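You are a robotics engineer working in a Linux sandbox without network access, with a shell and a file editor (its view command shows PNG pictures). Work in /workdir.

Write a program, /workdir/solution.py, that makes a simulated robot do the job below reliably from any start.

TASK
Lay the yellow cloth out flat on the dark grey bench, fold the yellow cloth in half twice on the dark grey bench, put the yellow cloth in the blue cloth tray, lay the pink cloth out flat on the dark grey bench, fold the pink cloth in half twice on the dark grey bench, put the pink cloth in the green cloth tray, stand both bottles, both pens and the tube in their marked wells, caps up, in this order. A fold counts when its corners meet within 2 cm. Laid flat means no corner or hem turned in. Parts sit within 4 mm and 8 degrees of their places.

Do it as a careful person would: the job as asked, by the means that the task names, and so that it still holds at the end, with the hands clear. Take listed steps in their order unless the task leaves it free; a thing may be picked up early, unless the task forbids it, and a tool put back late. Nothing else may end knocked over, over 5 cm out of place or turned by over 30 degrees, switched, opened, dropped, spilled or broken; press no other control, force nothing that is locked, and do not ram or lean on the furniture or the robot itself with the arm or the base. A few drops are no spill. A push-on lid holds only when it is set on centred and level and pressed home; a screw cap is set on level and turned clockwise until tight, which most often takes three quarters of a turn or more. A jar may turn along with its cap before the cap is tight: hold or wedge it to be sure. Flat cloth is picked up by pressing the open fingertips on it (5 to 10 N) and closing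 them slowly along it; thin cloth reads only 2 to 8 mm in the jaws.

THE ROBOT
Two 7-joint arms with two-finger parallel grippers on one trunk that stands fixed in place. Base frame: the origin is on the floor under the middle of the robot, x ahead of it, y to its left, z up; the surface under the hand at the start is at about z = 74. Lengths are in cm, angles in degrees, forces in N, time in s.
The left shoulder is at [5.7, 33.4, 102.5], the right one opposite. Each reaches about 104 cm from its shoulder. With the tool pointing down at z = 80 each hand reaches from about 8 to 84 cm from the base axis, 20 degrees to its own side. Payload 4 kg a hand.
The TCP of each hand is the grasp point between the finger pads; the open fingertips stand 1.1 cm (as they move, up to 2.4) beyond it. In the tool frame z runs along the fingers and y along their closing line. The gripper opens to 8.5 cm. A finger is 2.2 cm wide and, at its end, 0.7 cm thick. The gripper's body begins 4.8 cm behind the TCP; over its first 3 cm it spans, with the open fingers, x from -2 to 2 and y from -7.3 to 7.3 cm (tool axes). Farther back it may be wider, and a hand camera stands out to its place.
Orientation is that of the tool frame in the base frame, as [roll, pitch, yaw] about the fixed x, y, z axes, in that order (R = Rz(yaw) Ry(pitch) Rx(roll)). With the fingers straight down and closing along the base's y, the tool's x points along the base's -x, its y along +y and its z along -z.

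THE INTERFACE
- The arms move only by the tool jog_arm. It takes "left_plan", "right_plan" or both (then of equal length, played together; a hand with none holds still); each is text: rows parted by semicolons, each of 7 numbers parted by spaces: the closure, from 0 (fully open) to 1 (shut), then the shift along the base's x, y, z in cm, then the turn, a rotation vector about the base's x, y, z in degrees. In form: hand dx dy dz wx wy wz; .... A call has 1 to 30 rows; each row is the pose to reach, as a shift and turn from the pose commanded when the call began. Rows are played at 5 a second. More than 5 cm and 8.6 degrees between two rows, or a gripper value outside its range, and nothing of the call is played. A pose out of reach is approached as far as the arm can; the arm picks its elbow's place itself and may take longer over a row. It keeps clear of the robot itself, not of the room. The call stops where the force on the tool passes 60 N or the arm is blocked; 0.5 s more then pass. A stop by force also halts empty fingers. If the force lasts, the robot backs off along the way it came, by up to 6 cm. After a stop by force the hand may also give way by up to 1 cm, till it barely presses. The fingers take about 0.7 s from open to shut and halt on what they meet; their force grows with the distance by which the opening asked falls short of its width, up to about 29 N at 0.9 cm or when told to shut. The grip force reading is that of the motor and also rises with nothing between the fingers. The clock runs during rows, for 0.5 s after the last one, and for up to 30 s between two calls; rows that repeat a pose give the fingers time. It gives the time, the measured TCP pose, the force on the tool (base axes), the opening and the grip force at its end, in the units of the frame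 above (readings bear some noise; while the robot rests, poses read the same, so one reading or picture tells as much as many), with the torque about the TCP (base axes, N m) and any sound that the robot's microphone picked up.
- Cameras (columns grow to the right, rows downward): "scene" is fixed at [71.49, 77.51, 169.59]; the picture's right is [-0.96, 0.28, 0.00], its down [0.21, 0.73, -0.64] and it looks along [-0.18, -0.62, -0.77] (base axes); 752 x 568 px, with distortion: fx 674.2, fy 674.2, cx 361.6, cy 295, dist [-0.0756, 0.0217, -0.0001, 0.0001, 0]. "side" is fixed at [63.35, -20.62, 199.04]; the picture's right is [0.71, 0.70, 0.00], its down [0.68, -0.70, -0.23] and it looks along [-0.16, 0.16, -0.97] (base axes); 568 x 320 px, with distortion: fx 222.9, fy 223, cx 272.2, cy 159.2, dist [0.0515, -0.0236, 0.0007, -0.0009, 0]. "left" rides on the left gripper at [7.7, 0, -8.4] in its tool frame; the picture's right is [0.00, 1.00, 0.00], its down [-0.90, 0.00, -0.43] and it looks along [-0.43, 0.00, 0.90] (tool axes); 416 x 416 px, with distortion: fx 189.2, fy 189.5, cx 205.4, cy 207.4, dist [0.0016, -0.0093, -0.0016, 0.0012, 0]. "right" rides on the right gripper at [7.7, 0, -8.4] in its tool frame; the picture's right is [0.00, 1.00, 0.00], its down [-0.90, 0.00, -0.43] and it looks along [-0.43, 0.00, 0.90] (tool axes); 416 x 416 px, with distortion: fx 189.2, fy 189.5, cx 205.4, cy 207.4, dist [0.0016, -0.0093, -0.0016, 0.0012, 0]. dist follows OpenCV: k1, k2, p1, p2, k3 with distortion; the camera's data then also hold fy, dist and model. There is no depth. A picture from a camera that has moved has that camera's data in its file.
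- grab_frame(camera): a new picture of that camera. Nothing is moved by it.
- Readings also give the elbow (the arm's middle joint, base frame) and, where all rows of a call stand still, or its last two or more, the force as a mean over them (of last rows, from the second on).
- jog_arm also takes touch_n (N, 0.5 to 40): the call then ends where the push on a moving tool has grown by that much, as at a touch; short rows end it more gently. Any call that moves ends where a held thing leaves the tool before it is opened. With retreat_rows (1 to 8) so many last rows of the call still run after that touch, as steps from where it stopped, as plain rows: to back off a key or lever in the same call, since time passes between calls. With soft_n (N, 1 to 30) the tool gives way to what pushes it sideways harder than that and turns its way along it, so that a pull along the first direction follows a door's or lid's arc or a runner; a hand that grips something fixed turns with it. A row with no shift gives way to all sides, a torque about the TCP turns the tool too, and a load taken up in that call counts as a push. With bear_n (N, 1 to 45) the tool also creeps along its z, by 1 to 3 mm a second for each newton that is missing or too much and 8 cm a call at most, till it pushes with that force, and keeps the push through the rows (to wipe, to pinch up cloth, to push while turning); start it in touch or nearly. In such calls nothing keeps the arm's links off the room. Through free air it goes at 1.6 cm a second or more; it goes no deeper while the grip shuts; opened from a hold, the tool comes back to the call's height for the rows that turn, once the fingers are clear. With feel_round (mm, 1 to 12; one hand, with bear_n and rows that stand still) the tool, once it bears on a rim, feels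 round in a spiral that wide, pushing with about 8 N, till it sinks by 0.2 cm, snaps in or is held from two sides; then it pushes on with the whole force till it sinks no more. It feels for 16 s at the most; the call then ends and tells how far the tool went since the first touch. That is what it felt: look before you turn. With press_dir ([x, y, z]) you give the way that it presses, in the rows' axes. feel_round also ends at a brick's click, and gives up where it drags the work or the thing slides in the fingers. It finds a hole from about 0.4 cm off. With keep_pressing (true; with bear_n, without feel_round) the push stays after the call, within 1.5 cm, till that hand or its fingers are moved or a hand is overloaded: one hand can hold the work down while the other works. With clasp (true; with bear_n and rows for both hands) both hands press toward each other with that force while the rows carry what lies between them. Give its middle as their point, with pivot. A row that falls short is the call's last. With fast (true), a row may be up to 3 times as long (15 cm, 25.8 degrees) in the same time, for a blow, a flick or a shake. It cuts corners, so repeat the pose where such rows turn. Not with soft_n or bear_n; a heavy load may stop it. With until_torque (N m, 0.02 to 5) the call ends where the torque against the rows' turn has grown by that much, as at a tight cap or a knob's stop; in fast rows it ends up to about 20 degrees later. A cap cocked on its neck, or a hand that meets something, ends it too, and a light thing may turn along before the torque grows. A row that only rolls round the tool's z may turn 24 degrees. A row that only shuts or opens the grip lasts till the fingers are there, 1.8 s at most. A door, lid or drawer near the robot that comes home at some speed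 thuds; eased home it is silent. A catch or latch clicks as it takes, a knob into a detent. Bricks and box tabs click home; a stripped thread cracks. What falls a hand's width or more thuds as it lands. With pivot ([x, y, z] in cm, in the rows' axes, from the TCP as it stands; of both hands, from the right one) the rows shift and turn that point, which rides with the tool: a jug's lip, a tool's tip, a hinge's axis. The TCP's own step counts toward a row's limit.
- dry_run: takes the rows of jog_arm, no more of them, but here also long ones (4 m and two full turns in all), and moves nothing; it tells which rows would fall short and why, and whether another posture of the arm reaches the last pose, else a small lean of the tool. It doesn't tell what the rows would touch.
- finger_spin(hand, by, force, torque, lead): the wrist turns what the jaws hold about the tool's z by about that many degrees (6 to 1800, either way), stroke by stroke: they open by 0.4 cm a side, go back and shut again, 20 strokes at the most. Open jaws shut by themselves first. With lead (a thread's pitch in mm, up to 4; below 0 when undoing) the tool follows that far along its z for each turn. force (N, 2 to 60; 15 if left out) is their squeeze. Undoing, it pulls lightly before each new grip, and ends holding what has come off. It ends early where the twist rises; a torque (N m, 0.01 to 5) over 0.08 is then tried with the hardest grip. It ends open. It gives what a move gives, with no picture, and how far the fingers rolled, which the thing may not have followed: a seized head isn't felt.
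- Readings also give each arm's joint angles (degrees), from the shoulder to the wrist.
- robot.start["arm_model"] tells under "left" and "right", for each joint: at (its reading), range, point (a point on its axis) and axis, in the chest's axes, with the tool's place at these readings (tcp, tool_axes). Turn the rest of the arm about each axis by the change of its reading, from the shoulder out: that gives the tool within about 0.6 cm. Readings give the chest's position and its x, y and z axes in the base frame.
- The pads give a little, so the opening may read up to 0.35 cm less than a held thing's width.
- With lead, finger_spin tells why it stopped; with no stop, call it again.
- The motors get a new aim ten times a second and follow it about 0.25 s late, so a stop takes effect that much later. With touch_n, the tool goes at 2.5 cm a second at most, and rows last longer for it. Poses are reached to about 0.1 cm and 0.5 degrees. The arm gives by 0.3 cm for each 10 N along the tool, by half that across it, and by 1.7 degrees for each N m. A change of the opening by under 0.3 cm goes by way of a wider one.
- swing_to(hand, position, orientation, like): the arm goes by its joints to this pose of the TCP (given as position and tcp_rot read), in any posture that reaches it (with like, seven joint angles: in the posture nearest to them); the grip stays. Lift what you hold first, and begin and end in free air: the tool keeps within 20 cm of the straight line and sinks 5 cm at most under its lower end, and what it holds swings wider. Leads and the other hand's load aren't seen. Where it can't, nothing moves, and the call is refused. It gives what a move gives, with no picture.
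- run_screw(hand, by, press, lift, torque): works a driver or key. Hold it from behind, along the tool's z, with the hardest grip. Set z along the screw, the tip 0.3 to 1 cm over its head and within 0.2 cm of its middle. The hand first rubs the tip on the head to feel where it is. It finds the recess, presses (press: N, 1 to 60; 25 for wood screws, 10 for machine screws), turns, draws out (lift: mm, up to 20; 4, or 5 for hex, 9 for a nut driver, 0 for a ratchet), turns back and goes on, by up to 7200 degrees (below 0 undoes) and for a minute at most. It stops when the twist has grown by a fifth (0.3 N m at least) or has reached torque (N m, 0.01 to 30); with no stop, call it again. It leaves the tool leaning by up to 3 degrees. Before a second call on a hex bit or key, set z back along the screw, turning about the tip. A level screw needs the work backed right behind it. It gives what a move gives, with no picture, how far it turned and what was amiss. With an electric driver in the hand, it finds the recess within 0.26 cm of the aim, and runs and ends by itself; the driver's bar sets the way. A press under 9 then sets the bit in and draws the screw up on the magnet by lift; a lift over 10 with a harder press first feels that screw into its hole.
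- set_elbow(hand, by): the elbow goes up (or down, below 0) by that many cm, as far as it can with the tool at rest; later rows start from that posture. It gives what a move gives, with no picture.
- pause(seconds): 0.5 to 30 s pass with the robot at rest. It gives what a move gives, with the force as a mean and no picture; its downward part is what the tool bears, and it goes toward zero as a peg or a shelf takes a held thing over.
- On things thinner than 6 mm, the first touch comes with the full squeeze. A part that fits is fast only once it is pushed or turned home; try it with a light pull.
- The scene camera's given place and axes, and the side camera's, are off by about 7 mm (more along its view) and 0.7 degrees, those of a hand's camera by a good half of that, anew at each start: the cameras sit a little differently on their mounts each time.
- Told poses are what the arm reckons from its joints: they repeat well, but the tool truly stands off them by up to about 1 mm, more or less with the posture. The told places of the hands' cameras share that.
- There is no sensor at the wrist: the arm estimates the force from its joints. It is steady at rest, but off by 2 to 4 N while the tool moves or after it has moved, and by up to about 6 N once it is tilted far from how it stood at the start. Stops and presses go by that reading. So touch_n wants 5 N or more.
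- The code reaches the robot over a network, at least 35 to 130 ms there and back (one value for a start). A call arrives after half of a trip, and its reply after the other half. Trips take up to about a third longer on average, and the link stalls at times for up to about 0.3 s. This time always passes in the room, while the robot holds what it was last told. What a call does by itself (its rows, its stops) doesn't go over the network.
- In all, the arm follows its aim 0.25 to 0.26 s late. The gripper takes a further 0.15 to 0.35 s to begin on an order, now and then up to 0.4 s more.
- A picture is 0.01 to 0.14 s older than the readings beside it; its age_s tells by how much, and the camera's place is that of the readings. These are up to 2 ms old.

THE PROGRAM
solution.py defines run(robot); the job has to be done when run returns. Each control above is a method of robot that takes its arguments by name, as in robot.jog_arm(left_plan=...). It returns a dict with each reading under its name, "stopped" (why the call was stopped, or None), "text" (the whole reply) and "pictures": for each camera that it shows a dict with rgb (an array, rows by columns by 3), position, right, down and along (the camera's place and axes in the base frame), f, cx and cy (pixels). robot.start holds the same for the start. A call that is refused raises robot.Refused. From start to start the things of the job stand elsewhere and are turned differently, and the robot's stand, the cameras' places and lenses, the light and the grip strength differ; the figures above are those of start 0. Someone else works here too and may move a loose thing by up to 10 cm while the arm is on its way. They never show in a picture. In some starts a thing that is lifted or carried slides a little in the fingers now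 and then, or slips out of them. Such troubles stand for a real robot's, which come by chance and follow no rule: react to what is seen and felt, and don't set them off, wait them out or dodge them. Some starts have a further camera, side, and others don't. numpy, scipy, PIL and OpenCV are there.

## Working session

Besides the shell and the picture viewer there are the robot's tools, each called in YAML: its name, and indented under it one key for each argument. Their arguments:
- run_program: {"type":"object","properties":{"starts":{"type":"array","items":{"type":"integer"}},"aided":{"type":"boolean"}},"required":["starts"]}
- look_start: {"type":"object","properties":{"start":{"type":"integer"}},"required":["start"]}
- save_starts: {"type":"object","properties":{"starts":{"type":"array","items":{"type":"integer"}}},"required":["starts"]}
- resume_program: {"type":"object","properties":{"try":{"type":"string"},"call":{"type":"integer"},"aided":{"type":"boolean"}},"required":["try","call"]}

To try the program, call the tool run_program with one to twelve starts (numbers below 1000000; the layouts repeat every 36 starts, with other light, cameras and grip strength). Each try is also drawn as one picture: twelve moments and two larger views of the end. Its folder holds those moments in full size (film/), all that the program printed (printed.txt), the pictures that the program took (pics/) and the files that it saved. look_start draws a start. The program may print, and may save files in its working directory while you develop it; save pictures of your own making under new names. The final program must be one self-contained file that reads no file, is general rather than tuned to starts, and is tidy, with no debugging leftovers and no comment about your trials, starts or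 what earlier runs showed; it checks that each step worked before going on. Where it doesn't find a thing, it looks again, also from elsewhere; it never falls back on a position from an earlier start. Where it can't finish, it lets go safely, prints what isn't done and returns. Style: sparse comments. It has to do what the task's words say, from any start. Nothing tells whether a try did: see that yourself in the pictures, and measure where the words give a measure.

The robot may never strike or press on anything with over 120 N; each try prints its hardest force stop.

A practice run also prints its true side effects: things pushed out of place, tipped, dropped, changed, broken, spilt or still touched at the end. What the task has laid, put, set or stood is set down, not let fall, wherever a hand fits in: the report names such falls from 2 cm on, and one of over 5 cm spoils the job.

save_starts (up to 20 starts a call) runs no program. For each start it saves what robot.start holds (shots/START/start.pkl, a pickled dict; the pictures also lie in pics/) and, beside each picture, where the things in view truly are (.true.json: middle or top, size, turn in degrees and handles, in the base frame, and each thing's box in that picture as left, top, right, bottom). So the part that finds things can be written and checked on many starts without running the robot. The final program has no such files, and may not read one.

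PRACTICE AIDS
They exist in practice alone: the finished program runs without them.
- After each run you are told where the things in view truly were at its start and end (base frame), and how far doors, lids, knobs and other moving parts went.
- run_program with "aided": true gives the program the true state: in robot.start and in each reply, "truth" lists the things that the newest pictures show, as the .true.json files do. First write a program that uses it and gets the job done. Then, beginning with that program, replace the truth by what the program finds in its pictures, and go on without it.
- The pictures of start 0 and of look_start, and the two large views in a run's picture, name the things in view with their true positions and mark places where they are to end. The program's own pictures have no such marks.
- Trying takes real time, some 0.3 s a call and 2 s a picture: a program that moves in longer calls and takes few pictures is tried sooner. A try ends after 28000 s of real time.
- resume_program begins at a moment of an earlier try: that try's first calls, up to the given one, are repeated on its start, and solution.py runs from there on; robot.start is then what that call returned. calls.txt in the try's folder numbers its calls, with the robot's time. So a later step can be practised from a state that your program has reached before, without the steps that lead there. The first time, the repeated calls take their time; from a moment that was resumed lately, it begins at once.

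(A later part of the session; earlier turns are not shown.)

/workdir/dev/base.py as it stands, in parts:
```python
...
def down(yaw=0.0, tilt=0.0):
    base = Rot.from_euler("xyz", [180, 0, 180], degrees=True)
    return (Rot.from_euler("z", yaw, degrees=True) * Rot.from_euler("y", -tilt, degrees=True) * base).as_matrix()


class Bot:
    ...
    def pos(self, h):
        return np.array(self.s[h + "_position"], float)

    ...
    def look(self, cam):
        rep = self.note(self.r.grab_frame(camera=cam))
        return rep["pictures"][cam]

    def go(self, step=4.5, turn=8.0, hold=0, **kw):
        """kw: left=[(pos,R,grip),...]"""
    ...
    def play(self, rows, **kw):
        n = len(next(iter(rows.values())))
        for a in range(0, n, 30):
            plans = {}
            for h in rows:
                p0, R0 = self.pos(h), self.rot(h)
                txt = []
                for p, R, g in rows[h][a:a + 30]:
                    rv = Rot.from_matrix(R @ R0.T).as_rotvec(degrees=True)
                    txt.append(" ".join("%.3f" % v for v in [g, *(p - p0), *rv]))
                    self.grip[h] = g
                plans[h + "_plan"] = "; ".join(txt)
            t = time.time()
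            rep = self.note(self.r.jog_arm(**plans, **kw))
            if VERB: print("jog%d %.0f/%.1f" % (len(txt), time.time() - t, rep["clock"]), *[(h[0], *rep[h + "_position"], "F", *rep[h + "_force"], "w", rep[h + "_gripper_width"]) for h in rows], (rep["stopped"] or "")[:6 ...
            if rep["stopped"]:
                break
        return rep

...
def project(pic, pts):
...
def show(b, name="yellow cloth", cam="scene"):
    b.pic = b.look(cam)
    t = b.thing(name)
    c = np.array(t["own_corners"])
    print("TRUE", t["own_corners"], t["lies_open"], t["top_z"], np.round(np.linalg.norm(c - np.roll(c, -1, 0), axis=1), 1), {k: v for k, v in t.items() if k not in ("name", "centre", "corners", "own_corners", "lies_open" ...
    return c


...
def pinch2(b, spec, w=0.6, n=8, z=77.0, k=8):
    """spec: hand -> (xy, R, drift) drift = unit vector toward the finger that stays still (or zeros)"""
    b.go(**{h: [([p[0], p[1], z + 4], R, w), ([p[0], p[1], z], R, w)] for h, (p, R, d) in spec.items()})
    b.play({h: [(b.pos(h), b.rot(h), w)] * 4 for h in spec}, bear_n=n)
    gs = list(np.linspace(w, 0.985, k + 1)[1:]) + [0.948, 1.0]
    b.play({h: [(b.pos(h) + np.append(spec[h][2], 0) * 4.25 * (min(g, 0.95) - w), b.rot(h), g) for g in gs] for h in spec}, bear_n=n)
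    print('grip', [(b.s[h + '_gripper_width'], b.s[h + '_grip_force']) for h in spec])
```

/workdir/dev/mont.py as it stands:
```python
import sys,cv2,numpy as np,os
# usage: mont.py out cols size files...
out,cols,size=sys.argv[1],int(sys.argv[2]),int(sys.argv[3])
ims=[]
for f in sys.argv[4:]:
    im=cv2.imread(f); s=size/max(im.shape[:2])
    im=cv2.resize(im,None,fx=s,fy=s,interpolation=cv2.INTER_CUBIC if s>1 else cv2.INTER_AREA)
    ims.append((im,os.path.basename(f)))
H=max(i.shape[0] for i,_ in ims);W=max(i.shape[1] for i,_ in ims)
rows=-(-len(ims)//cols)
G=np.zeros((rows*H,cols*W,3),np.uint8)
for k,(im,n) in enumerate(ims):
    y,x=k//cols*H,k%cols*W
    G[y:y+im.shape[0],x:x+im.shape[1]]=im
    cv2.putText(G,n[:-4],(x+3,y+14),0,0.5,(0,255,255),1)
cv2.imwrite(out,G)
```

```bash
cd /workdir
cat > dev/e11.py <<'EOF'


def run(robot):
    global VERB
    VERB = False
    b = Bot(robot)
    b.go(left=([55, 18, 92], None, 1), right=([55, -18, 92], None, 1))
    first = True
    for yl, yr in [(0, 0), (45, -45), (135, -135), (180, -180), (225, -225), (270, -270), (270, -90), (180, 0), (225, -45), (-30, 0)]:
        cur = getattr(b, "yy", (0, 0))
        b.go(left=[([55, 20, 92], down(cur[0]), None), (None, down((cur[0] + yl) / 2), None), (None, down(yl), None)], right=[([55, -20, 92], down(cur[1]), None), (None, down((cur[1] + yr) / 2), None), (None, down(yr), None)], turn=8)
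        b.yy = (yl, yr)
        out = []
        for lean in (0, 12, 24):
            Rl = Rot.from_euler("x", -lean, degrees=True).as_matrix() @ down(yl)
            Rr = Rot.from_euler("x", lean, degrees=True).as_matrix() @ down(yr)
            b.go(left=([55, 16, 92], Rl, None), right=([55, -16, 92], Rr, None))
            rep = b.go(left=([55, 1.5, 92], Rl, None), right=([55, -1.5, 92], Rr, None), step=0.6)
            if first and rep["stopped"]:
                print(rep["stopped"]); first = False
            out.append((round(b.pos("left")[1] - b.pos("right")[1], 1), (rep["stopped"] or "")[-30:], round(np.linalg.norm(b.s["left_force"]))))
        print(yl, yr, out)
EOF
cat dev/base.py dev/e11.py > solution.py
```

```text
(no output)
```

run_program:
  starts: [1]
  aided: true

```text
start 1: the program ran to its end; ended at 221 s after 72 calls; force stops 0; side effects: none; picture: runs/022_start1/film.png
truly, at the start (base frame, cm): yellow cloth middle [59.3, 11.5, 75.8], its own corners [[49.8, 13.5, 74.1], [53.0, 6.2, 74.1], [65.7, 11.9, 74.1], [58.2, 19.6, 74.1]], 31% lying open; dark grey bench top [58.8, 2.0, 74.0], turned -90.0 degrees; blue cloth tray top [59.3, -29.5, 74.4], turned -90.0 degrees; pink cloth middle [59.9, -9.4, 75.6], its own corners [[51.3, -13.9, 74.1], [58.2, -11.3, 74.1], [70.6, -13.4, 74.1], [59.1, -13.7, 74.9]], 30% lying open; green cloth tray top [36.8, -29.5, 74.4], turned -90.0 degrees; kit block middle [58.5, 33.6, 75.5], turned -76.0 degrees; alcohol bottle middle [47.9, 48.0, 78.7], turned 178.0 degrees; cleaner bottle middle [31.6, 20.6, 78.7], turned 7.0 degrees; swab tube middle [40.6, 38.6, 78.1], turned -144.0 degrees; flux pen middle [46.7, 26.4, 74.8], turned -9.0 degrees; oil pen middle [31.5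, 34.1, 74.8], turned 36.0 degrees; green cloth tray middle [36.8, -29.5, 75.2], turned -90.0 degrees; blue cloth tray middle [59.3, -29.5, 75.2], turned -90.0 degrees
truly, at the end (base frame, cm): yellow cloth middle [59.3, 11.5, 75.8], its own corners [[49.8, 13.5, 74.1], [53.0, 6.2, 74.1], [65.7, 11.9, 74.1], [58.2, 19.6, 74.1]], 31% lying open; dark grey bench top [58.8, 2.0, 74.0], turned -90.0 degrees; blue cloth tray top [59.3, -29.5, 74.4], turned -90.0 degrees; pink cloth middle [59.9, -9.4, 75.6], its own corners [[51.3, -13.9, 74.1], [58.2, -11.3, 74.1], [70.6, -13.4, 74.1], [59.1, -13.7, 74.9]], 30% lying open; kit block middle [58.5, 33.6, 75.5], turned -76.0 degrees; alcohol bottle middle [47.9, 48.0, 78.7], turned 178.0 degrees; cleaner bottle middle [31.6, 20.6, 78.7], turned 7.0 degrees; swab tube middle [40.6, 38.6, 78.1], turned -144.0 degrees; flux pen middle [46.7, 26.4, 74.8], turned -9.0 degrees; oil pen middle [31.5, 34.1, 74.8], turned 36.0 degrees; blue cloth tray middle [59.3, -29.5, 75.2], turned -90.0 degrees; green cloth tray middle [36.8, -29.5, 75.2], turned -90.0 degrees; tissue box middle [88.3, -22.0, 76.7], turned -91.0 degrees
0 0 [(np.float64(12.1), '', 12), (np.float64(8.5), '', 45), (np.float64(5.7), '', 23)]
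stopped in row 20 (left hand): the arm was blocked (hand on the other arm); the commanded pose is now the measured one
45 -45 [(np.float64(13.7), 'd pose is now the measured one', 1), (np.float64(6.6), '', 31), (np.float64(4.6), '', 18)]
135 -135 [(np.float64(13.9), 'd pose is now the measured one', 2), (np.float64(6.8), '', 29), (np.float64(4.6), '', 13)]
180 -180 [(np.float64(12.2), 'd pose is now the measured one', 1), (np.float64(8.6), '', 41), (np.float64(5.6), '', 21)]
225 -225 [(np.float64(11.2), 'd pose is now the measured one', 1), (np.float64(6.6), '', 27), (np.float64(4.2), '', 9)]
270 -270 [(np.float64(10.6), '', 1), (np.float64(6.0), '', 23), (np.float64(3.9), '', 6)]
270 -90 [(np.float64(14.0), 'd pose is now the measured one', 2), (np.float64(8.3), '', 40), (np.float64(4.7), '', 15)]
180 0 [(np.float64(12.1), '', 12), (np.float64(8.5), '', 41), (np.float64(5.6), '', 21)]
225 -45 [(np.float64(11.2), 'd pose is now the measured one', 1), (np.float64(6.7), '', 24), (np.float64(4.2), '', 10)]
-30 0 [(np.float64(10.9), 'd pose is now the measured one', 2), (np.float64(5.9), '', 24), (np.float64(4.1), '', 9)]
```

```bash
cd /workdir
python - <<'EOF'
import pickle,numpy as np
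s=pickle.load(open('shots/1/start.pkl','rb'))
for h in ('left','right'):
    m=s['arm_model'][h]
    print(h, type(m), m if not isinstance(m,dict) else {k:v for k,v in m.items()})
print(s.keys())
EOF
cat dev/reach.py | head -60; grep -n "near" -r runs/020_start1/*.txt | head
```

```text
left <class 'dict'> {'at': [-8.85, 16.29, -41.59, 88.87, 10.87, 78.95, 146.29], 'range': [[-175.0, 175.0], [-126.0, 126.0], [-175.0, 175.0], [2.0, 145.0], [-175.0, 175.0], [-117.0, 117.0], [-175.0, 175.0]], 'point': [[6.0, 33.0, -12.84], [5.92, 33.53, 0.0], [11.65, 35.07, 20.19], [17.15, 35.44, 40.51], [33.85, 23.56, 36.65], [42.49, 17.78, 34.63], [42.48, 17.74, 17.88]], 'axis': [[0.0, 0.0, -1.0], [-0.1538, 0.9881, 0.0], [0.2771, 0.0431, 0.9599], [0.5145, 0.837, -0.1862], [0.8168, -0.5445, -0.1908], [0.5545, 0.8322, -0.001], [0.0002, -0.0013, -1.0]], 'slides': [False, False, False, False, False, False, False], 'tcp': [42.49, 17.72, 3.68], 'tool_axes': [[-1.0, -0.0006, -0.0002], [-0.0006, 1.0, -0.0013], [0.0002, -0.0013, -1.0]]}
right <class 'dict'> {'at': [15.61, 21.15, -22.85, 75.36, 8.08, 85.05, 142.23], 'range': [[-175.0, 175.0], [-126.0, 126.0], [-175.0, 175.0], [2.0, 145.0], [-175.0, 175.0], [-117.0, 117.0], [-175.0, 175.0]], 'point': [[6.0, -33.0, -12.84], [6.14, -33.52, 0.0], [13.63, -32.09, 19.62], [20.56, -29.54, 39.33], [36.59, -16.32, 37.63], [44.92, -9.84, 36.72], [44.92, -9.83, 19.97]], 'axis': [[0.0, 0.0, 1.0], [-0.2691, 0.9631, 0.0], [-0.3475, -0.0971, -0.9327], [-0.5968, 0.79, 0.1401], [-0.7876, -0.6102, 0.086], [-0.6125, 0.7905, 0.0], [-0.0002, -0.0002, 1.0]], 'slides': [False, False, False, False, False, False, False], 'tcp': [44.92, -9.82, 5.77], 'tool_axes': [[-1.0, 0.0001, -0.0002], [0.0001, 1.0, 0.0002], [0.0002, 0.0002, -1.0]]}
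dict_keys(['stopped', 'text', 'clock', 'left_position', 'left_tcp_rot', 'left_force', 'left_moment', 'left_gripper_width', 'left_grip_force', 'left_joint angles', 'left_elbow', 'right_position', 'right_tcp_rot', 'right_force', 'right_moment', 'right_gripper_width', 'right_grip_force', 'right_joint angles', 'right_elbow', 'chest position', 'chest axes', 'pictures', 'arm_model'])
import pickle,numpy as np
s=pickle.load(open('shots/0/start.pkl','rb'))
m=s['arm_model']['left']
P=np.array(m['point']);print(np.linalg.norm(P[3]-P[1]),np.linalg.norm(P[5]-P[3]),np.linalg.norm(np.array(m['tcp'])-P[5]))
for tilt in (0,10,20,30,45):
  for z in (76.5,90,105,118):
    t=np.radians(tilt);wz=z+31*np.cos(t)-102.5
    r=np.sqrt(72.6**2-wz**2)+31*np.sin(t)
    print(tilt,z,round(r,1),end=' | ')
  print()
runs/020_start1/printed.txt:7:jog9 4/125.5 ('l', 49.69, 9.17, 79.66, 'F', 0.9, 0.8, -0.1, 'w', 0.29) ('r', 47.19, -12.62, 79.57, 'F', -0.3, -0.3, -0.5, 'w', 0.24) stopped in row 3 (left hand): the arm was blocked (arm near 
```

```bash
cd /workdir && sed -i 's/(rep\["stopped"\] or "")\[:60\]/(rep["stopped"] or "")[:150]/' dev/base.py && cat > dev/e12.py <<'EOF'


def run(robot):
    b = Bot(robot)
    b.grip = {"left": 0.0, "right": 0.0}
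    L, R = np.array([63.9, 16.5]), np.array([67.3, -10.4])
    u = (L - R) / np.linalg.norm(L - R); v = -np.array([u[1], -u[0]])
    yaw = np.degrees(np.arctan2(u[1], u[0])) - 90
    b.go(left=([55, 20, 95], None, None), right=([55, -18, 95], None, None))
    w = 0.42
    pinch2(b, {"left": (L - 1.5 * u + 3.3 * v, down(yaw + 270), v), "right": (R + 1.5 * u + 3.3 * v, down(yaw - 270), v)}, w=w)
    if min(b.s["left_gripper_width"], b.s["right_gripper_width"]) < 0.1:
        return
    x, y = 48, -2
    b.go(left=[(b.pos("left") + [-3, -0.3, 8], None, None), ([x, y + 11, 99], down(270, 0), None)], right=[(b.pos("right") + [-3, 0.3, 8], None, None), ([x, y - 11, 99], down(-270, 0), None)], step=3.5)
    print(b.s["left_joint angles"], b.s["right_joint angles"])
    b.go(left=([x, y + 14, 99], None, None), right=([x, y - 14, 99], None, None), step=0.3, touch_n=5)
    show(b)
    yl, yr = b.pos("left")[1] - 0.3, b.pos("right")[1] + 0.3
    path = [(40, 99), (40, 96), (58, 78), (62, 76.7)]
    b.go(left=[([x, yl, z], None, None) for x, z in path], right=[([x, yr, z], None, None) for x, z in path], step=3)
    show(b)
    b.go(left=([64.4, yl, 76.5], None, w), right=([64.4, yr, 76.5], None, w), step=0.4, hold=2)
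    b.go(left=[([64.4, yl, 84], None, None), ([53, 5, 105], None, 0.0)], right=[([64.4, yr, 84], None, None), ([45, -32, 100], None, 0.0)])
    show(b, cam="left")
EOF
cat dev/base.py dev/e12.py > solution.py; tail -1 runs/020_start1/calls.txt
```

```text
66 140.2 s grab_frame
```

resume_program:
  try: "runs/020_start1"
  call: 66
  aided: true

```text
start 1: the program ran to its end; ended at 167 s after 12 calls; force stops 0; side effects: none; picture: runs/023_start1/film.png
truly, at the start (base frame, cm): yellow cloth middle [59.3, 11.5, 75.8], its own corners [[49.8, 13.5, 74.1], [53.0, 6.2, 74.1], [65.7, 11.9, 74.1], [58.2, 19.6, 74.1]], 31% lying open; dark grey bench top [58.8, 2.0, 74.0], turned -90.0 degrees; blue cloth tray top [59.3, -29.5, 74.4], turned -90.0 degrees; pink cloth middle [59.9, -9.4, 75.6], its own corners [[51.3, -13.9, 74.1], [58.2, -11.3, 74.1], [70.6, -13.4, 74.1], [59.1, -13.7, 74.9]], 30% lying open; green cloth tray top [36.8, -29.5, 74.4], turned -90.0 degrees; kit block middle [58.5, 33.6, 75.5], turned -76.0 degrees; alcohol bottle middle [47.9, 48.0, 78.7], turned 178.0 degrees; cleaner bottle middle [31.6, 20.6, 78.7], turned 7.0 degrees; swab tube middle [40.6, 38.6, 78.1], turned -144.0 degrees; flux pen middle [46.7, 26.4, 74.8], turned -9.0 degrees; oil pen middle [31.5, 34.1, 74.8], turned 36.0 degrees; green cloth tray middle [36.8, -29.5, 75.2], turned -90.0 degrees; blue cloth tray middle [59.3, -29.5, 75.2], turned -90.0 degrees
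truly, at the end (base frame, cm): yellow cloth middle [54.2, -2.4, 74.4], its own corners [[62.3, 12.0, 74.1], [61.3, -14.8, 74.1], [41.6, -16.7, 74.2], [44.2, 9.8, 74.1]], 80% lying open; dark grey bench top [58.8, 2.0, 74.0], turned -90.0 degrees; blue cloth tray top [59.3, -29.5, 74.4], turned -90.0 degrees; pink cloth middle [76.6, -30.5, 75.8], its own corners [[71.1, -19.5, 74.1], [75.5, -35.7, 74.1], [72.7, -39.2, 74.1], [73.1, -30.4, 76.2]], 26% lying open; green cloth tray top [36.8, -29.5, 74.4], turned -90.0 degrees; kit block middle [58.5, 33.6, 75.5], turned -76.0 degrees; alcohol bottle middle [47.9, 48.0, 78.7], turned 178.0 degrees; cleaner bottle middle [31.6, 20.6, 78.7], turned 7.0 degrees; swab tube middle [40.6, 38.6, 78.1], turned -144.0 degrees; flux pen middle [46.7, 26.4, 74.8], turned -9.0 degrees; oil pen middle [31.5, 34.1, 74.8], turned 36.0 degrees; green cloth tray middle [36.8, -29.5, 75.2], turned -90.0 degrees; blue cloth tray middle [59.3, -29.5, 75.2], turned -90.0 degrees
jog5 3/142.6 ('l', 55.01, 19.99, 95.0, 'F', -0.4, 0.0, 1.3, 'w', 8.52) ('r', 55.08, -18.05, 95.09, 'F', -0.8, -0.1, -2.4, 'w', 8.52) 
jog6 4/144.5 ('l', 60.78, 14.58, 76.91, 'F', -0.6, 1.2, 1.1, 'w', 4.97) ('r', 63.85, -9.41, 76.9, 'F', -1.8, -0.8, 1.1, 'w', 4.92) 
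jog4 3/145.8 ('l', 60.83, 14.51, 76.25, 'F', -1.7, 1.4, 6.6, 'w', 4.99) ('r', 63.83, -9.31, 76.26, 'F', -2.2, -1.4, 5.7, 'w', 4.97) 
jog10 26/153.2 ('l', 58.74, 14.16, 76.55, 'F', -0.4, 1.3, 8.1, 'w', 0.29) ('r', 61.69, -9.55, 76.62, 'F', -0.2, -1.7, 7.2, 'w', 1.03) 
grip [(0.29, 12.8), (1.03, 25.7)]
jog9 10/155.7 ('l', 47.79, 9.09, 98.51, 'F', -0.6, 1.3, 0.9, 'w', 0.24) ('r', 47.89, -13.14, 98.49, 'F', -1.4, -0.2, -0.3, 'w', 0.36) 
[59.7, 31.7, 49.1, 84.6, -23.9, 74.9, -98.7] [69.8, 51.3, 92.9, 88.7, -51.1, 93.4, -69.0]
jog10 6/157.7 ('l', 47.89, 10.3, 98.79, 'F', -0.8, -1.6, 0.5, 'w', 0.24) ('r', 47.89, -14.31, 98.72, 'F', -0.4, 2.4, 0.2, 'w', 0.36) stopped in row 7 (left hand): the force on the tool changed by as much as was asked; the commanded pose now lies on the row's line, as far along as th
TRUE [[47.8, 12.0, 95.1], [48.4, -15.5, 94.4], [47.7, -16.4, 75.5], [47.9, 10.1, 77.0]] 0.09 97.9 [27.5 18.9 26.5 18.2] {}
jog15 14/161.4 ('l', 62.07, 10.04, 76.86, 'F', -1.5, -0.2, 4.4, 'w', 0.29) ('r', 62.1, -14.04, 76.86, 'F', -3.4, 1.0, 3.6, 'w', 0.36) 
TRUE [[61.3, 12.0, 74.0], [60.6, -15.1, 74.1], [41.4, -16.7, 74.3], [44.3, 9.7, 74.1]] 0.75 76.6 [27.1 19.3 26.6 17.2] {}
jog8 8/163.7 ('l', 64.28, 9.98, 76.38, 'F', -0.7, -1.6, 3.7, 'w', 4.97) ('r', 64.34, -14.04, 76.36, 'F', -1.0, 1.0, 1.6, 'w', 4.97) 
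jog9 4/166.8 ('l', 53.09, 5.12, 104.91, 'F', 0.9, 0.1, 0.8, 'w', 8.52) ('r', 45.05, -31.97, 99.97, 'F', -0.1, -0.4, 0.5, 'w', 8.47) 
TRUE [[62.3, 12.0, 74.1], [61.3, -14.8, 74.1], [41.6, -16.7, 74.2], [44.2, 9.8, 74.1]] 0.8 76.5 [26.8 19.8 26.6 18.2] {}
```

```bash
cd /workdir; python dev/mont.py v/a.png 3 500 $(ls runs/023_start1/pics/*.png | tail -3)
```

```text
(no output)
```

View /workdir/v/a.png

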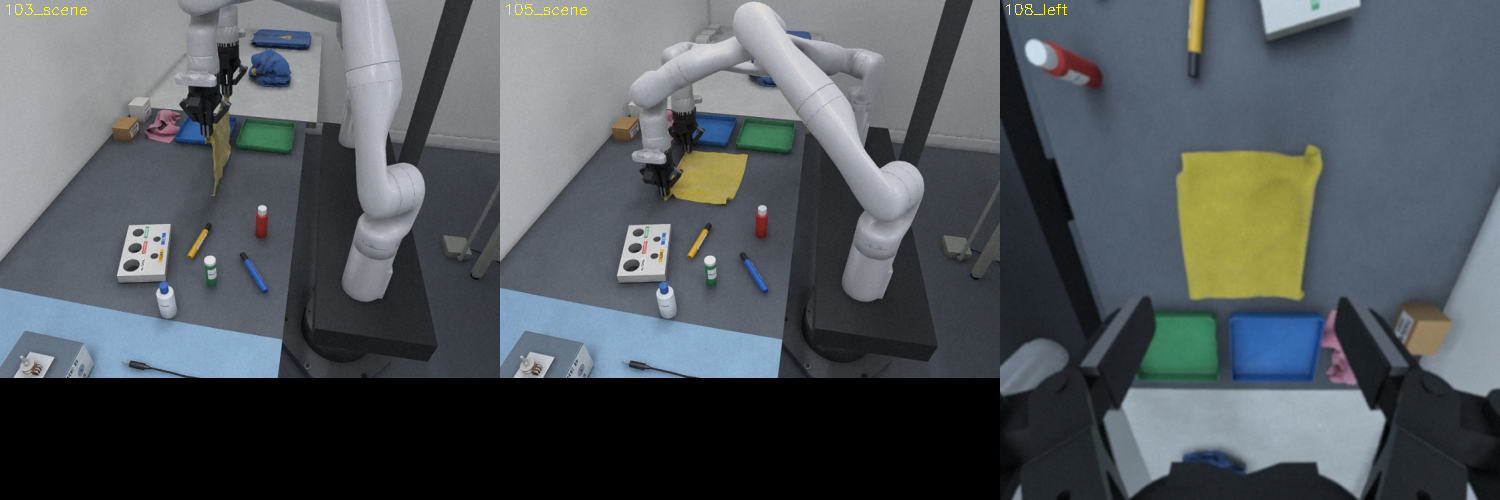

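```bash
cd /workdir
tail -13 runs/023_start1/calls.txt; cat > dev/e13.py <<'EOF'


def run(robot):
    b = Bot(robot)
    b.grip = {"left": 1.0, "right": 1.0}
    yl, yr = b.pos("left")[1] - 0.3, b.pos("right")[1] + 0.3
    path = [(48, 102), (36, 102), (58, 81), (66, 80)]
    b.go(left=[([x, yl, z], None, None) for x, z in path], right=[([x, yr, z], None, None) for x, z in path], step=3)
    show(b)
    b.go(left=(None, None, 0.3), right=(None, None, 0.3), hold=2)
    b.go(left=[([66, yl, 86], None, None), ([53, 5, 105], None, 0.0)], right=[([66, yr, 86], None, None), ([45, -32, 100], None, 0.0)])
    show(b, cam="left")
EOF
cat dev/base.py dev/e13.py > solution.py
```

```text
66 140.2 s grab_frame
67 142.6 s jog_arm
68 144.5 s jog_arm
69 145.8 s jog_arm
70 153.2 s jog_arm
71 155.7 s jog_arm
72 157.7 s jog_arm
73 157.8 s grab_frame
74 161.4 s jog_arm
75 161.5 s grab_frame
76 163.7 s jog_arm
77 166.8 s jog_arm
78 166.8 s grab_frame
```

resume_program:
  try: "runs/023_start1"
  call: 73
  aided: true

```text
start 1: the program ran to its end; ended at 167 s after 5 calls; force stops 0; side effects: none; picture: runs/024_start1/film.png
truly, at the start (base frame, cm): yellow cloth middle [59.3, 11.5, 75.8], its own corners [[49.8, 13.5, 74.1], [53.0, 6.2, 74.1], [65.7, 11.9, 74.1], [58.2, 19.6, 74.1]], 31% lying open; dark grey bench top [58.8, 2.0, 74.0], turned -90.0 degrees; blue cloth tray top [59.3, -29.5, 74.4], turned -90.0 degrees; pink cloth middle [59.9, -9.4, 75.6], its own corners [[51.3, -13.9, 74.1], [58.2, -11.3, 74.1], [70.6, -13.4, 74.1], [59.1, -13.7, 74.9]], 30% lying open; green cloth tray top [36.8, -29.5, 74.4], turned -90.0 degrees; kit block middle [58.5, 33.6, 75.5], turned -76.0 degrees; alcohol bottle middle [47.9, 48.0, 78.7], turned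 178.0 degrees; cleaner bottle middle [31.6, 20.6, 78.7], turned 7.0 degrees; swab tube middle [40.6, 38.6, 78.1], turned -144.0 degrees; flux pen middle [46.7, 26.4, 74.8], turned -9.0 degrees; oil pen middle [31.5, 34.1, 74.8], turned 36.0 degrees; green cloth tray middle [36.8, -29.5, 75.2], turned -90.0 degrees; blue cloth tray middle [59.3, -29.5, 75.2], turned -90.0 degrees
truly, at the end (base frame, cm): yellow cloth middle [59.0, -2.2, 74.4], its own corners [[70.2, 11.5, 74.1], [67.0, -14.4, 74.1], [46.6, -16.7, 74.2], [47.6, 9.5, 74.1]], 84% lying open; dark grey bench top [58.8, 2.0, 74.0], turned -90.0 degrees; blue cloth tray top [59.3, -29.5, 74.4], turned -90.0 degrees; pink cloth middle [76.6, -30.5, 75.8], its own corners [[71.1, -19.5, 74.1], [75.5, -35.7, 74.1], [72.7, -39.2, 74.1], [73.1, -30.4, 76.2]], 26% lying open; green cloth tray top [36.8, -29.5, 74.4], turned -90.0 degrees; kit block middle [58.5, 33.6, 75.5], turned -76.0 degrees; alcohol bottle middle [47.9, 48.0, 78.7], turned 178.0 degrees; cleaner bottle middle [31.6, 20.6, 78.7], turned 7.0 degrees; swab tube middle [40.6, 38.6, 78.1], turned -144.0 degrees; flux pen middle [46.7, 26.4, 74.8], turned -9.0 degrees; oil pen middle [31.5, 34.1, 74.8], turned 36.0 degrees; green cloth tray middle [36.8, -29.5, 75.2], turned -90.0 degrees; blue cloth tray middle [59.3, -29.5, 75.2], turned -90.0 degrees
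jog20 16/162.5 ('l', 66.04, 10.12, 79.93, 'F', -1.2, 0.3, 0.2, 'w', 0.24) ('r', 66.02, -14.08, 79.93, 'F', -1.6, -1.3, 0.8, 'w', 0.36) 
TRUE [[65.9, 11.8, 76.3], [66.2, -15.3, 75.7], [46.4, -16.7, 74.2], [47.6, 9.5, 74.1]] 0.75 79.2 [27.1 19.9 26.2 18.6] {}
jog3 3/164.6 ('l', 66.01, 10.08, 79.93, 'F', -0.1, -0.5, 0.9, 'w', 5.95) ('r', 66.0, -14.09, 79.99, 'F', -0.7, 0.2, 0.8, 'w', 6.0) 
jog9 2/167.0 ('l', 53.04, 5.04, 105.11, 'F', 0.0, -0.4, 0.1, 'w', 8.47) ('r', 45.0, -31.97, 99.98, 'F', 0.7, 0.1, 0.7, 'w', 8.52) 
TRUE [[70.2, 11.5, 74.1], [67.0, -14.4, 74.1], [46.6, -16.7, 74.2], [47.6, 9.5, 74.1]] 0.84 76.7 [26.1 20.5 26.2 22.7] {}
```

```bash
cd /workdir; python dev/mont.py v/a.png 2 600 $(ls runs/024_start1/pics/*.png | tail -2)
```

```text
(no output)
```

View /workdir/v/a.png

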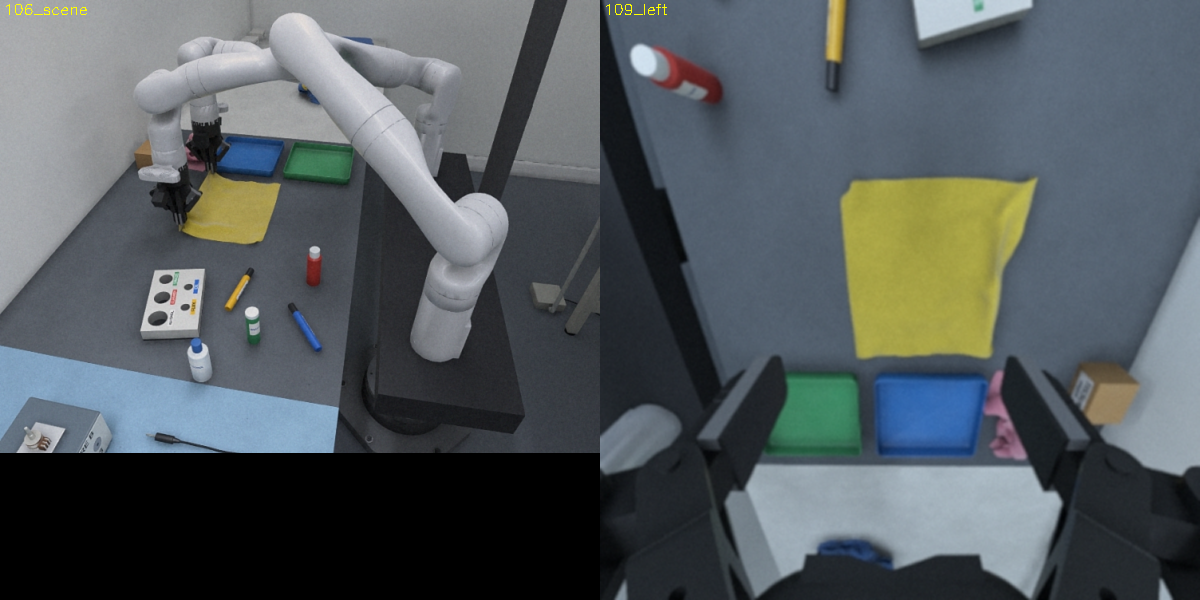

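```bash
cd /workdir && cat > dev/orth.py <<'EOF'
import sys, json, numpy as np, cv2
sys.path.insert(0,'/workdir/dev')
from base import *
def load(f):
    p=json.load(open(f[:-4]+'.json'))
    p={k:(np.array(v) if isinstance(v,list) else v) for k,v in p.items()}
    p['rgb']=cv2.imread(f)[...,::-1]
    return p
if __name__=='__main__':
    out=[]
    cx,cy,half=map(float,sys.argv[1:4])
    for f in sys.argv[4:]:
        p=load(f)
        g=np.arange(-half,half,2*half/600)
        G=np.stack(np.meshgrid(cx-g,cy-g,indexing='ij'),-1)
        uv=project(p,np.dstack([G,np.full(G.shape[:2],74.2)])).astype(np.float32)
        im=cv2.remap(np.ascontiguousarray(p['rgb'][...,::-1]),uv[...,0],uv[...,1],cv2.INTER_CUBIC)
        for x in range(int(cx-half)//5*5,int(cx+half)+1,5):
            r=int((cx-x+half)/(2*half)*600); cv2.line(im,(0,r),(12,r),(255,255,255)); cv2.putText(im,str(x),(14,r+4),0,.4,(255,255,255))
        for y in range(int(cy-half)//5*5,int(cy+half)+1,5):
            c=int((cy-y+half)/(2*half)*600); cv2.line(im,(c,0),(c,12),(255,255,255)); cv2.putText(im,str(y),(c-8,24),0,.4,(255,255,255))
        out.append(im)
    cv2.imwrite('/workdir/v/a.png',np.hstack(out))
EOF
cat runs/024_start1/pics/109_left.json; python dev/orth.py 57 -2 19 runs/023_start1/pics/108_left.png runs/024_start1/pics/109_left.png
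```

```text
{"position": [52.98, 12.75, 113.58], "right": [1.0, 0.0044, -0.0015], "down": [0.0046, -0.9039, 0.4279], "along": [0.0006, -0.4279, -0.9039], "f": 189.2, "cx": 205.4, "cy": 207.4, "fy": 189.5, "dist": [0.0016, -0.0093, -0.0016, 0.0012, 0], "model": "radial", "age_s": 0.055}
```

View /workdir/v/a.png

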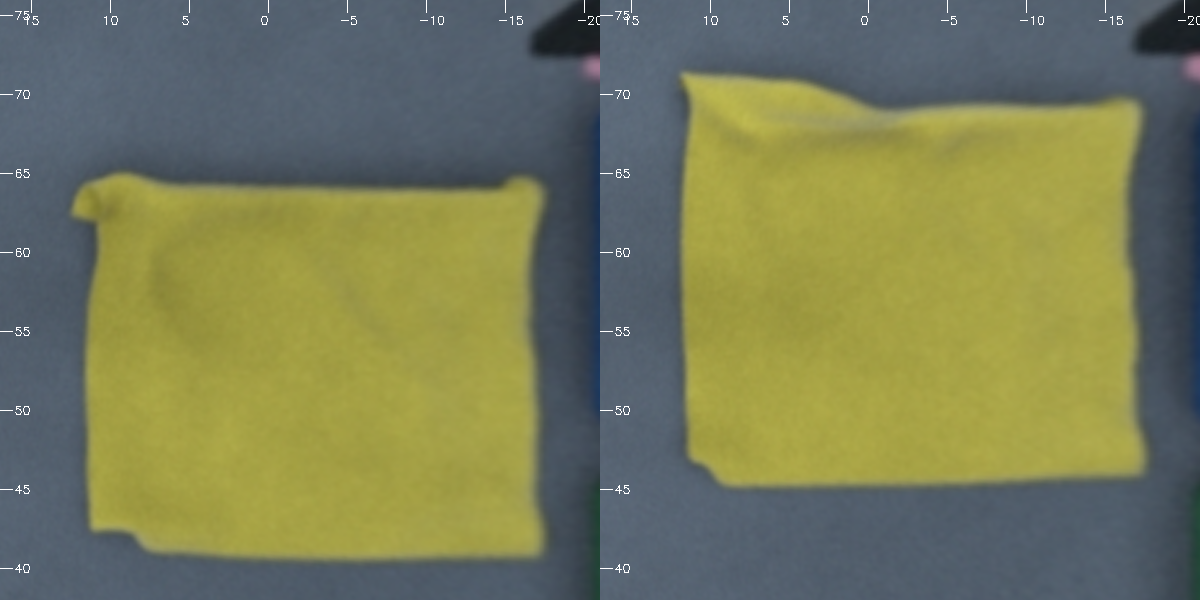

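```bash
cd /workdir && cat > dev/e14.py <<'EOF'


def run(robot):
    b = Bot(robot)
    b.grip = {"left": 0.0, "right": 0.0}
    b.go(left=([46, 6, 79], down(270), 0.0)); b.look("left")
    b.go(left=[([46, 6, 84], down(225), 0.0), ([43, 9.5, 79], down(180), 0.0)]); b.look("left")
    b.go(left=[([46, 6, 84], down(180), 0.0), ([66, 9.5, 79], down(180), 0.0)]); b.look("left")
EOF
cat dev/base.py dev/e14.py > solution.py
```

```text
(no output)
```

resume_program:
  try: "runs/024_start1"
  call: 78
  aided: true

```text
start 1: the program ran to its end; ended at 176 s after 6 calls; force stops 0; side effects: none; picture: runs/025_start1/film.png
truly, at the start (base frame, cm): yellow cloth middle [59.3, 11.5, 75.8], its own corners [[49.8, 13.5, 74.1], [53.0, 6.2, 74.1], [65.7, 11.9, 74.1], [58.2, 19.6, 74.1]], 31% lying open; dark grey bench top [58.8, 2.0, 74.0], turned -90.0 degrees; blue cloth tray top [59.3, -29.5, 74.4], turned -90.0 degrees; pink cloth middle [59.9, -9.4, 75.6], its own corners [[51.3, -13.9, 74.1], [58.2, -11.3, 74.1], [70.6, -13.4, 74.1], [59.1, -13.7, 74.9]], 30% lying open; green cloth tray top [36.8, -29.5, 74.4], turned -90.0 degrees; kit block middle [58.5, 33.6, 75.5], turned -76.0 degrees; alcohol bottle middle [47.9, 48.0, 78.7], turned 178.0 degrees; cleaner bottle middle [31.6, 20.6, 78.7], turned 7.0 degrees; swab tube middle [40.6, 38.6, 78.1], turned -144.0 degrees; flux pen middle [46.7, 26.4, 74.8], turned -9.0 degrees; oil pen middle [31.5, 34.1, 74.8], turned 36.0 degrees; green cloth tray middle [36.8, -29.5, 75.2], turned -90.0 degrees; blue cloth tray middle [59.3, -29.5, 75.2], turned -90.0 degrees
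truly, at the end (base frame, cm): yellow cloth middle [59.0, -2.2, 74.4], its own corners [[70.2, 11.5, 74.1], [67.0, -14.4, 74.1], [46.6, -16.7, 74.2], [47.6, 9.5, 74.1]], 84% lying open; dark grey bench top [58.8, 2.0, 74.0], turned -90.0 degrees; blue cloth tray top [59.3, -29.5, 74.4], turned -90.0 degrees; pink cloth middle [76.6, -30.5, 75.8], its own corners [[71.1, -19.5, 74.1], [75.5, -35.7, 74.1], [72.7, -39.2, 74.1], [73.1, -30.4, 76.2]], 26% lying open; green cloth tray top [36.8, -29.5, 74.4], turned -90.0 degrees; kit block middle [58.5, 33.6, 75.5], turned -76.0 degrees; alcohol bottle middle [47.9, 48.0, 78.7], turned 178.0 degrees; cleaner bottle middle [31.6, 20.6, 78.7], turned 7.0 degrees; swab tube middle [40.6, 38.6, 78.1], turned -144.0 degrees; flux pen middle [46.7, 26.4, 74.8], turned -9.0 degrees; oil pen middle [31.5, 34.1, 74.8], turned 36.0 degrees; green cloth tray middle [36.8, -29.5, 75.2], turned -90.0 degrees; blue cloth tray middle [59.3, -29.5, 75.2], turned -90.0 degrees; tissue box middle [88.3, -22.0, 76.7], turned -91.0 degrees
jog7 2/169.2 ('l', 46.0, 6.07, 78.92, 'F', -0.1, 0.5, 1.9, 'w', 8.47) 
jog12 4/173.0 ('l', 42.95, 9.53, 79.03, 'F', 0.2, 0.2, 0.6, 'w', 8.47) 
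jog7 3/175.8 ('l', 66.07, 9.4, 79.13, 'F', -0.4, 0.4, 0.0, 'w', 8.47)
```

```bash
cd /workdir; python dev/mont.py v/a.png 3 600 $(ls runs/025_start1/pics/*.png | tail -3)
```

```text
(no output)
```

View /workdir/v/a.png

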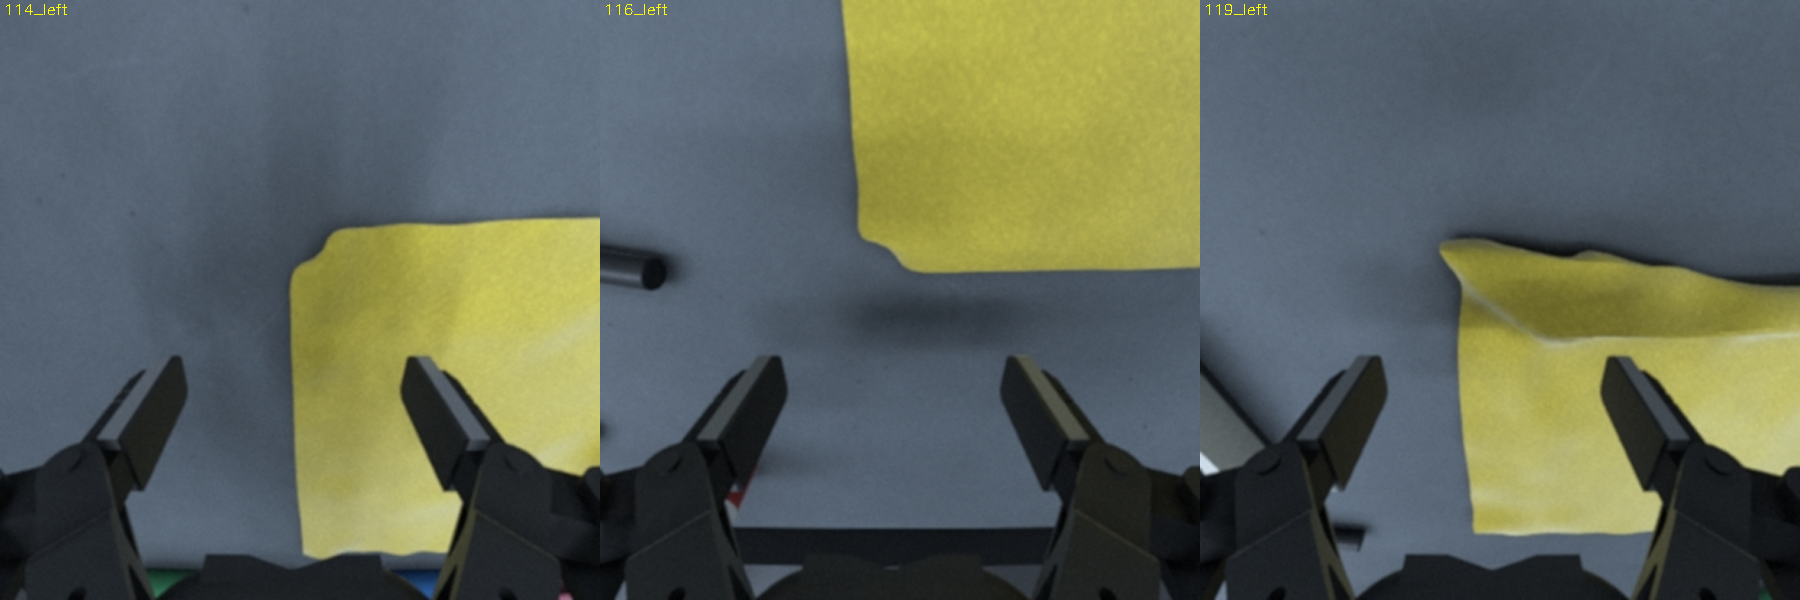

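```bash
cd /workdir
cat > dev/e15.py <<'EOF'


def run(robot):
    b = Bot(robot)
    b.grip = {"left": 0.0, "right": 0.0}
    w = 0.3
    z0 = np.zeros(2)
    b.go(left=([58, 14, 90], None, None), right=([58, -18, 90], None, None))
    pinch2(b, {"left": ([59.3, 9.6], down(270), z0), "right": ([59.8, -15.0], down(-270), z0)}, w=w, k=10)
    if min(b.s["left_gripper_width"], b.s["right_gripper_width"]) < 0.1:
        return
    yl, yr = 9.6, -15.0
    path = [(59.5, 90), (59.5, 91)]
    b.go(left=[([x, yl, z], None, None) for x, z in path], right=[([x, yr, z], None, None) for x, z in path], step=2.5, hold=2)
    show(b)
    path = [(62, 91), (50, 79), (46, 77.2)]
    b.go(left=[([x, yl, z], None, None) for x, z in path], right=[([x, yr, z], None, None) for x, z in path], step=2)
    show(b)
    b.go(left=(None, None, 0.7), right=(None, None, 0.7), hold=2)
    b.go(left=[([44, yl, 80], None, None), ([44, yl, 86], None, None), ([53, 5, 105], None, 0.0)], right=[([44, yr, 80], None, None), ([44, yr, 86], None, None), ([45, -32, 100], None, 0.0)])
    c = show(b, cam="left")
    m = c.mean(0)[:2] + [-7, 0]
    b.go(left=[([m[0], m[1], 95], down(180), None)], turn=20)
    pinch2(b, {"left": (m, down(180), z0)}, w=0.2, k=12, z=77.3)
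    b.look("left")
    b.go(left=([m[0], m[1], 91], None, None), step=2.5, hold=2)
    show(b)
EOF
cat dev/base.py dev/e15.py > solution.py
```

```text
(no output)
```

resume_program:
  try: "runs/024_start1"
  call: 78
  aided: true

```text
start 1: the program crashed; ended at 192 s after 12 calls; force stops 0; side effects: none; picture: runs/026_start1/film.png
truly, at the start (base frame, cm): yellow cloth middle [59.3, 11.5, 75.8], its own corners [[49.8, 13.5, 74.1], [53.0, 6.2, 74.1], [65.7, 11.9, 74.1], [58.2, 19.6, 74.1]], 31% lying open; dark grey bench top [58.8, 2.0, 74.0], turned -90.0 degrees; blue cloth tray top [59.3, -29.5, 74.4], turned -90.0 degrees; pink cloth middle [59.9, -9.4, 75.6], its own corners [[51.3, -13.9, 74.1], [58.2, -11.3, 74.1], [70.6, -13.4, 74.1], [59.1, -13.7, 74.9]], 30% lying open; green cloth tray top [36.8, -29.5, 74.4], turned -90.0 degrees; kit block middle [58.5, 33.6, 75.5], turned -76.0 degrees; alcohol bottle middle [47.9, 48.0, 78.7], turned 178.0 degrees; cleaner bottle middle [31.6, 20.6, 78.7], turned 7.0 degrees; swab tube middle [40.6, 38.6, 78.1], turned -144.0 degrees; flux pen middle [46.7, 26.4, 74.8], turned -9.0 degrees; oil pen middle [31.5, 34.1, 74.8], turned 36.0 degrees; green cloth tray middle [36.8, -29.5, 75.2], turned -90.0 degrees; blue cloth tray middle [59.3, -29.5, 75.2], turned -90.0 degrees
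truly, at the end (base frame, cm): yellow cloth middle [50.8, -2.3, 74.3], its own corners [[57.7, 11.8, 74.1], [57.3, -15.1, 74.1], [53.9, -17.3, 74.5], [57.2, 10.1, 74.2]], 52% lying open; dark grey bench top [58.8, 2.0, 74.0], turned -90.0 degrees; blue cloth tray top [59.3, -29.5, 74.4], turned -90.0 degrees; pink cloth middle [76.6, -30.5, 75.8], its own corners [[71.1, -19.5, 74.1], [75.5, -35.7, 74.1], [72.7, -39.2, 74.1], [73.1, -30.4, 76.2]], 26% lying open; green cloth tray top [36.8, -29.5, 74.4], turned -90.0 degrees; kit block middle [58.5, 33.6, 75.5], turned -76.0 degrees; alcohol bottle middle [47.9, 48.0, 78.7], turned 178.0 degrees; cleaner bottle middle [31.6, 20.6, 78.7], turned 7.0 degrees; swab tube middle [40.6, 38.6, 78.1], turned -144.0 degrees; flux pen middle [46.7, 26.4, 74.8], turned -9.0 degrees; oil pen middle [31.5, 34.1, 74.8], turned 36.0 degrees; green cloth tray middle [36.8, -29.5, 75.2], turned -90.0 degrees; blue cloth tray middle [59.3, -29.5, 75.2], turned -90.0 degrees
jog5 2/168.6 ('l', 58.04, 14.05, 89.94, 'F', 0.0, 0.5, 0.8, 'w', 8.47) ('r', 58.04, -17.96, 89.91, 'F', -1.5, -0.3, 0.4, 'w', 8.52) 
jog4 1/170.0 ('l', 59.3, 9.53, 77.03, 'F', 0.6, -0.6, 0.7, 'w', 6.0) ('r', 59.82, -15.08, 77.08, 'F', -2.1, -1.6, 2.2, 'w', 5.93) 
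jog4 4/171.3 ('l', 59.3, 9.53, 76.04, 'F', -0.7, 1.4, 4.8, 'w', 6.05) ('r', 59.82, -15.08, 76.43, 'F', -0.6, -0.5, 0.7, 'w', 5.93) 
jog12 32/180.9 ('l', 59.38, 9.48, 76.57, 'F', 0.1, -0.1, 7.4, 'w', 0.24) ('r', 59.87, -14.97, 76.56, 'F', -2.3, 1.7, 8.6, 'w', 0.19) 
grip [(0.24, 26.7), (0.19, 26.5)]
jog9 11/184.0 ('l', 59.38, 9.75, 90.58, 'F', 0.0, -1.3, 2.1, 'w', 0.24) ('r', 59.41, -15.0, 90.47, 'F', -2.1, 2.1, -0.3, 'w', 0.19) 
TRUE [[59.5, 11.9, 76.3], [61.0, -15.1, 77.8], [59.8, -16.8, 78.2], [59.8, 10.0, 78.0]] 0.12 89.7 [27.1  2.1 26.8  2.6] {}
jog14 14/187.5 ('l', 46.03, 9.55, 77.33, 'F', 0.2, -3.0, 1.3, 'w', 0.24) ('r', 45.96, -15.04, 77.27, 'F', 0.7, 2.0, 1.1, 'w', 0.19) 
TRUE [[57.8, 11.8, 74.1], [56.5, -14.9, 74.8], [53.5, -17.3, 74.3], [57.3, 10.1, 74.2]] 0.45 77.3 [26.7  3.9 27.7  1.8] {}
jog3 4/189.1 ('l', 45.98, 9.59, 77.2, 'F', -0.3, -0.3, 0.0, 'w', 2.52) ('r', 45.97, -15.05, 77.27, 'F', -0.5, 0.8, 1.4, 'w', 2.52) 
jog8 5/192.0 ('l', 52.97, 5.02, 105.02, 'F', -1.7, 1.1, 1.4, 'w', 8.47) ('r', 45.09, -31.91, 99.91, 'F', 0.1, 0.0, 1.3, 'w', 8.47) 
TRUE [[57.7, 11.8, 74.1], [57.3, -15.1, 74.1], [53.9, -17.3, 74.5], [57.2, 10.1, 74.2]] 0.52 76.1 [26.9  4.1 27.6  1.8] {}
Traceback (most recent call last):
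  File "solution.py", line 191, in run
    b.go(left=[([m[0], m[1], 95], down(180), None)], turn=20)
    ~~~~^^^^^^^^^^^^^^^^^^^^^^^^^^^^^^^^^^^^^^^^^^^^^^^^^^^^^
  File "solution.py", line 65, in go
    return self.play(rows, **kw)
           ~~~~~~~~~^^^^^^^^^^^^
  File "solution.py", line 80, in play
    rep = self.note(self.r.jog_arm(**plans, **kw))
                    ~~~~~~~~~~~~~~^^^^^^^^^^^^^^^
Refused: row 1 steps farther than a row can; nothing moved
```

```bash
cd /workdir; python dev/mont.py v/a.png 3 600 $(ls runs/026_start1/pics/*.png | tail -5)
```

```text
(no output)
```

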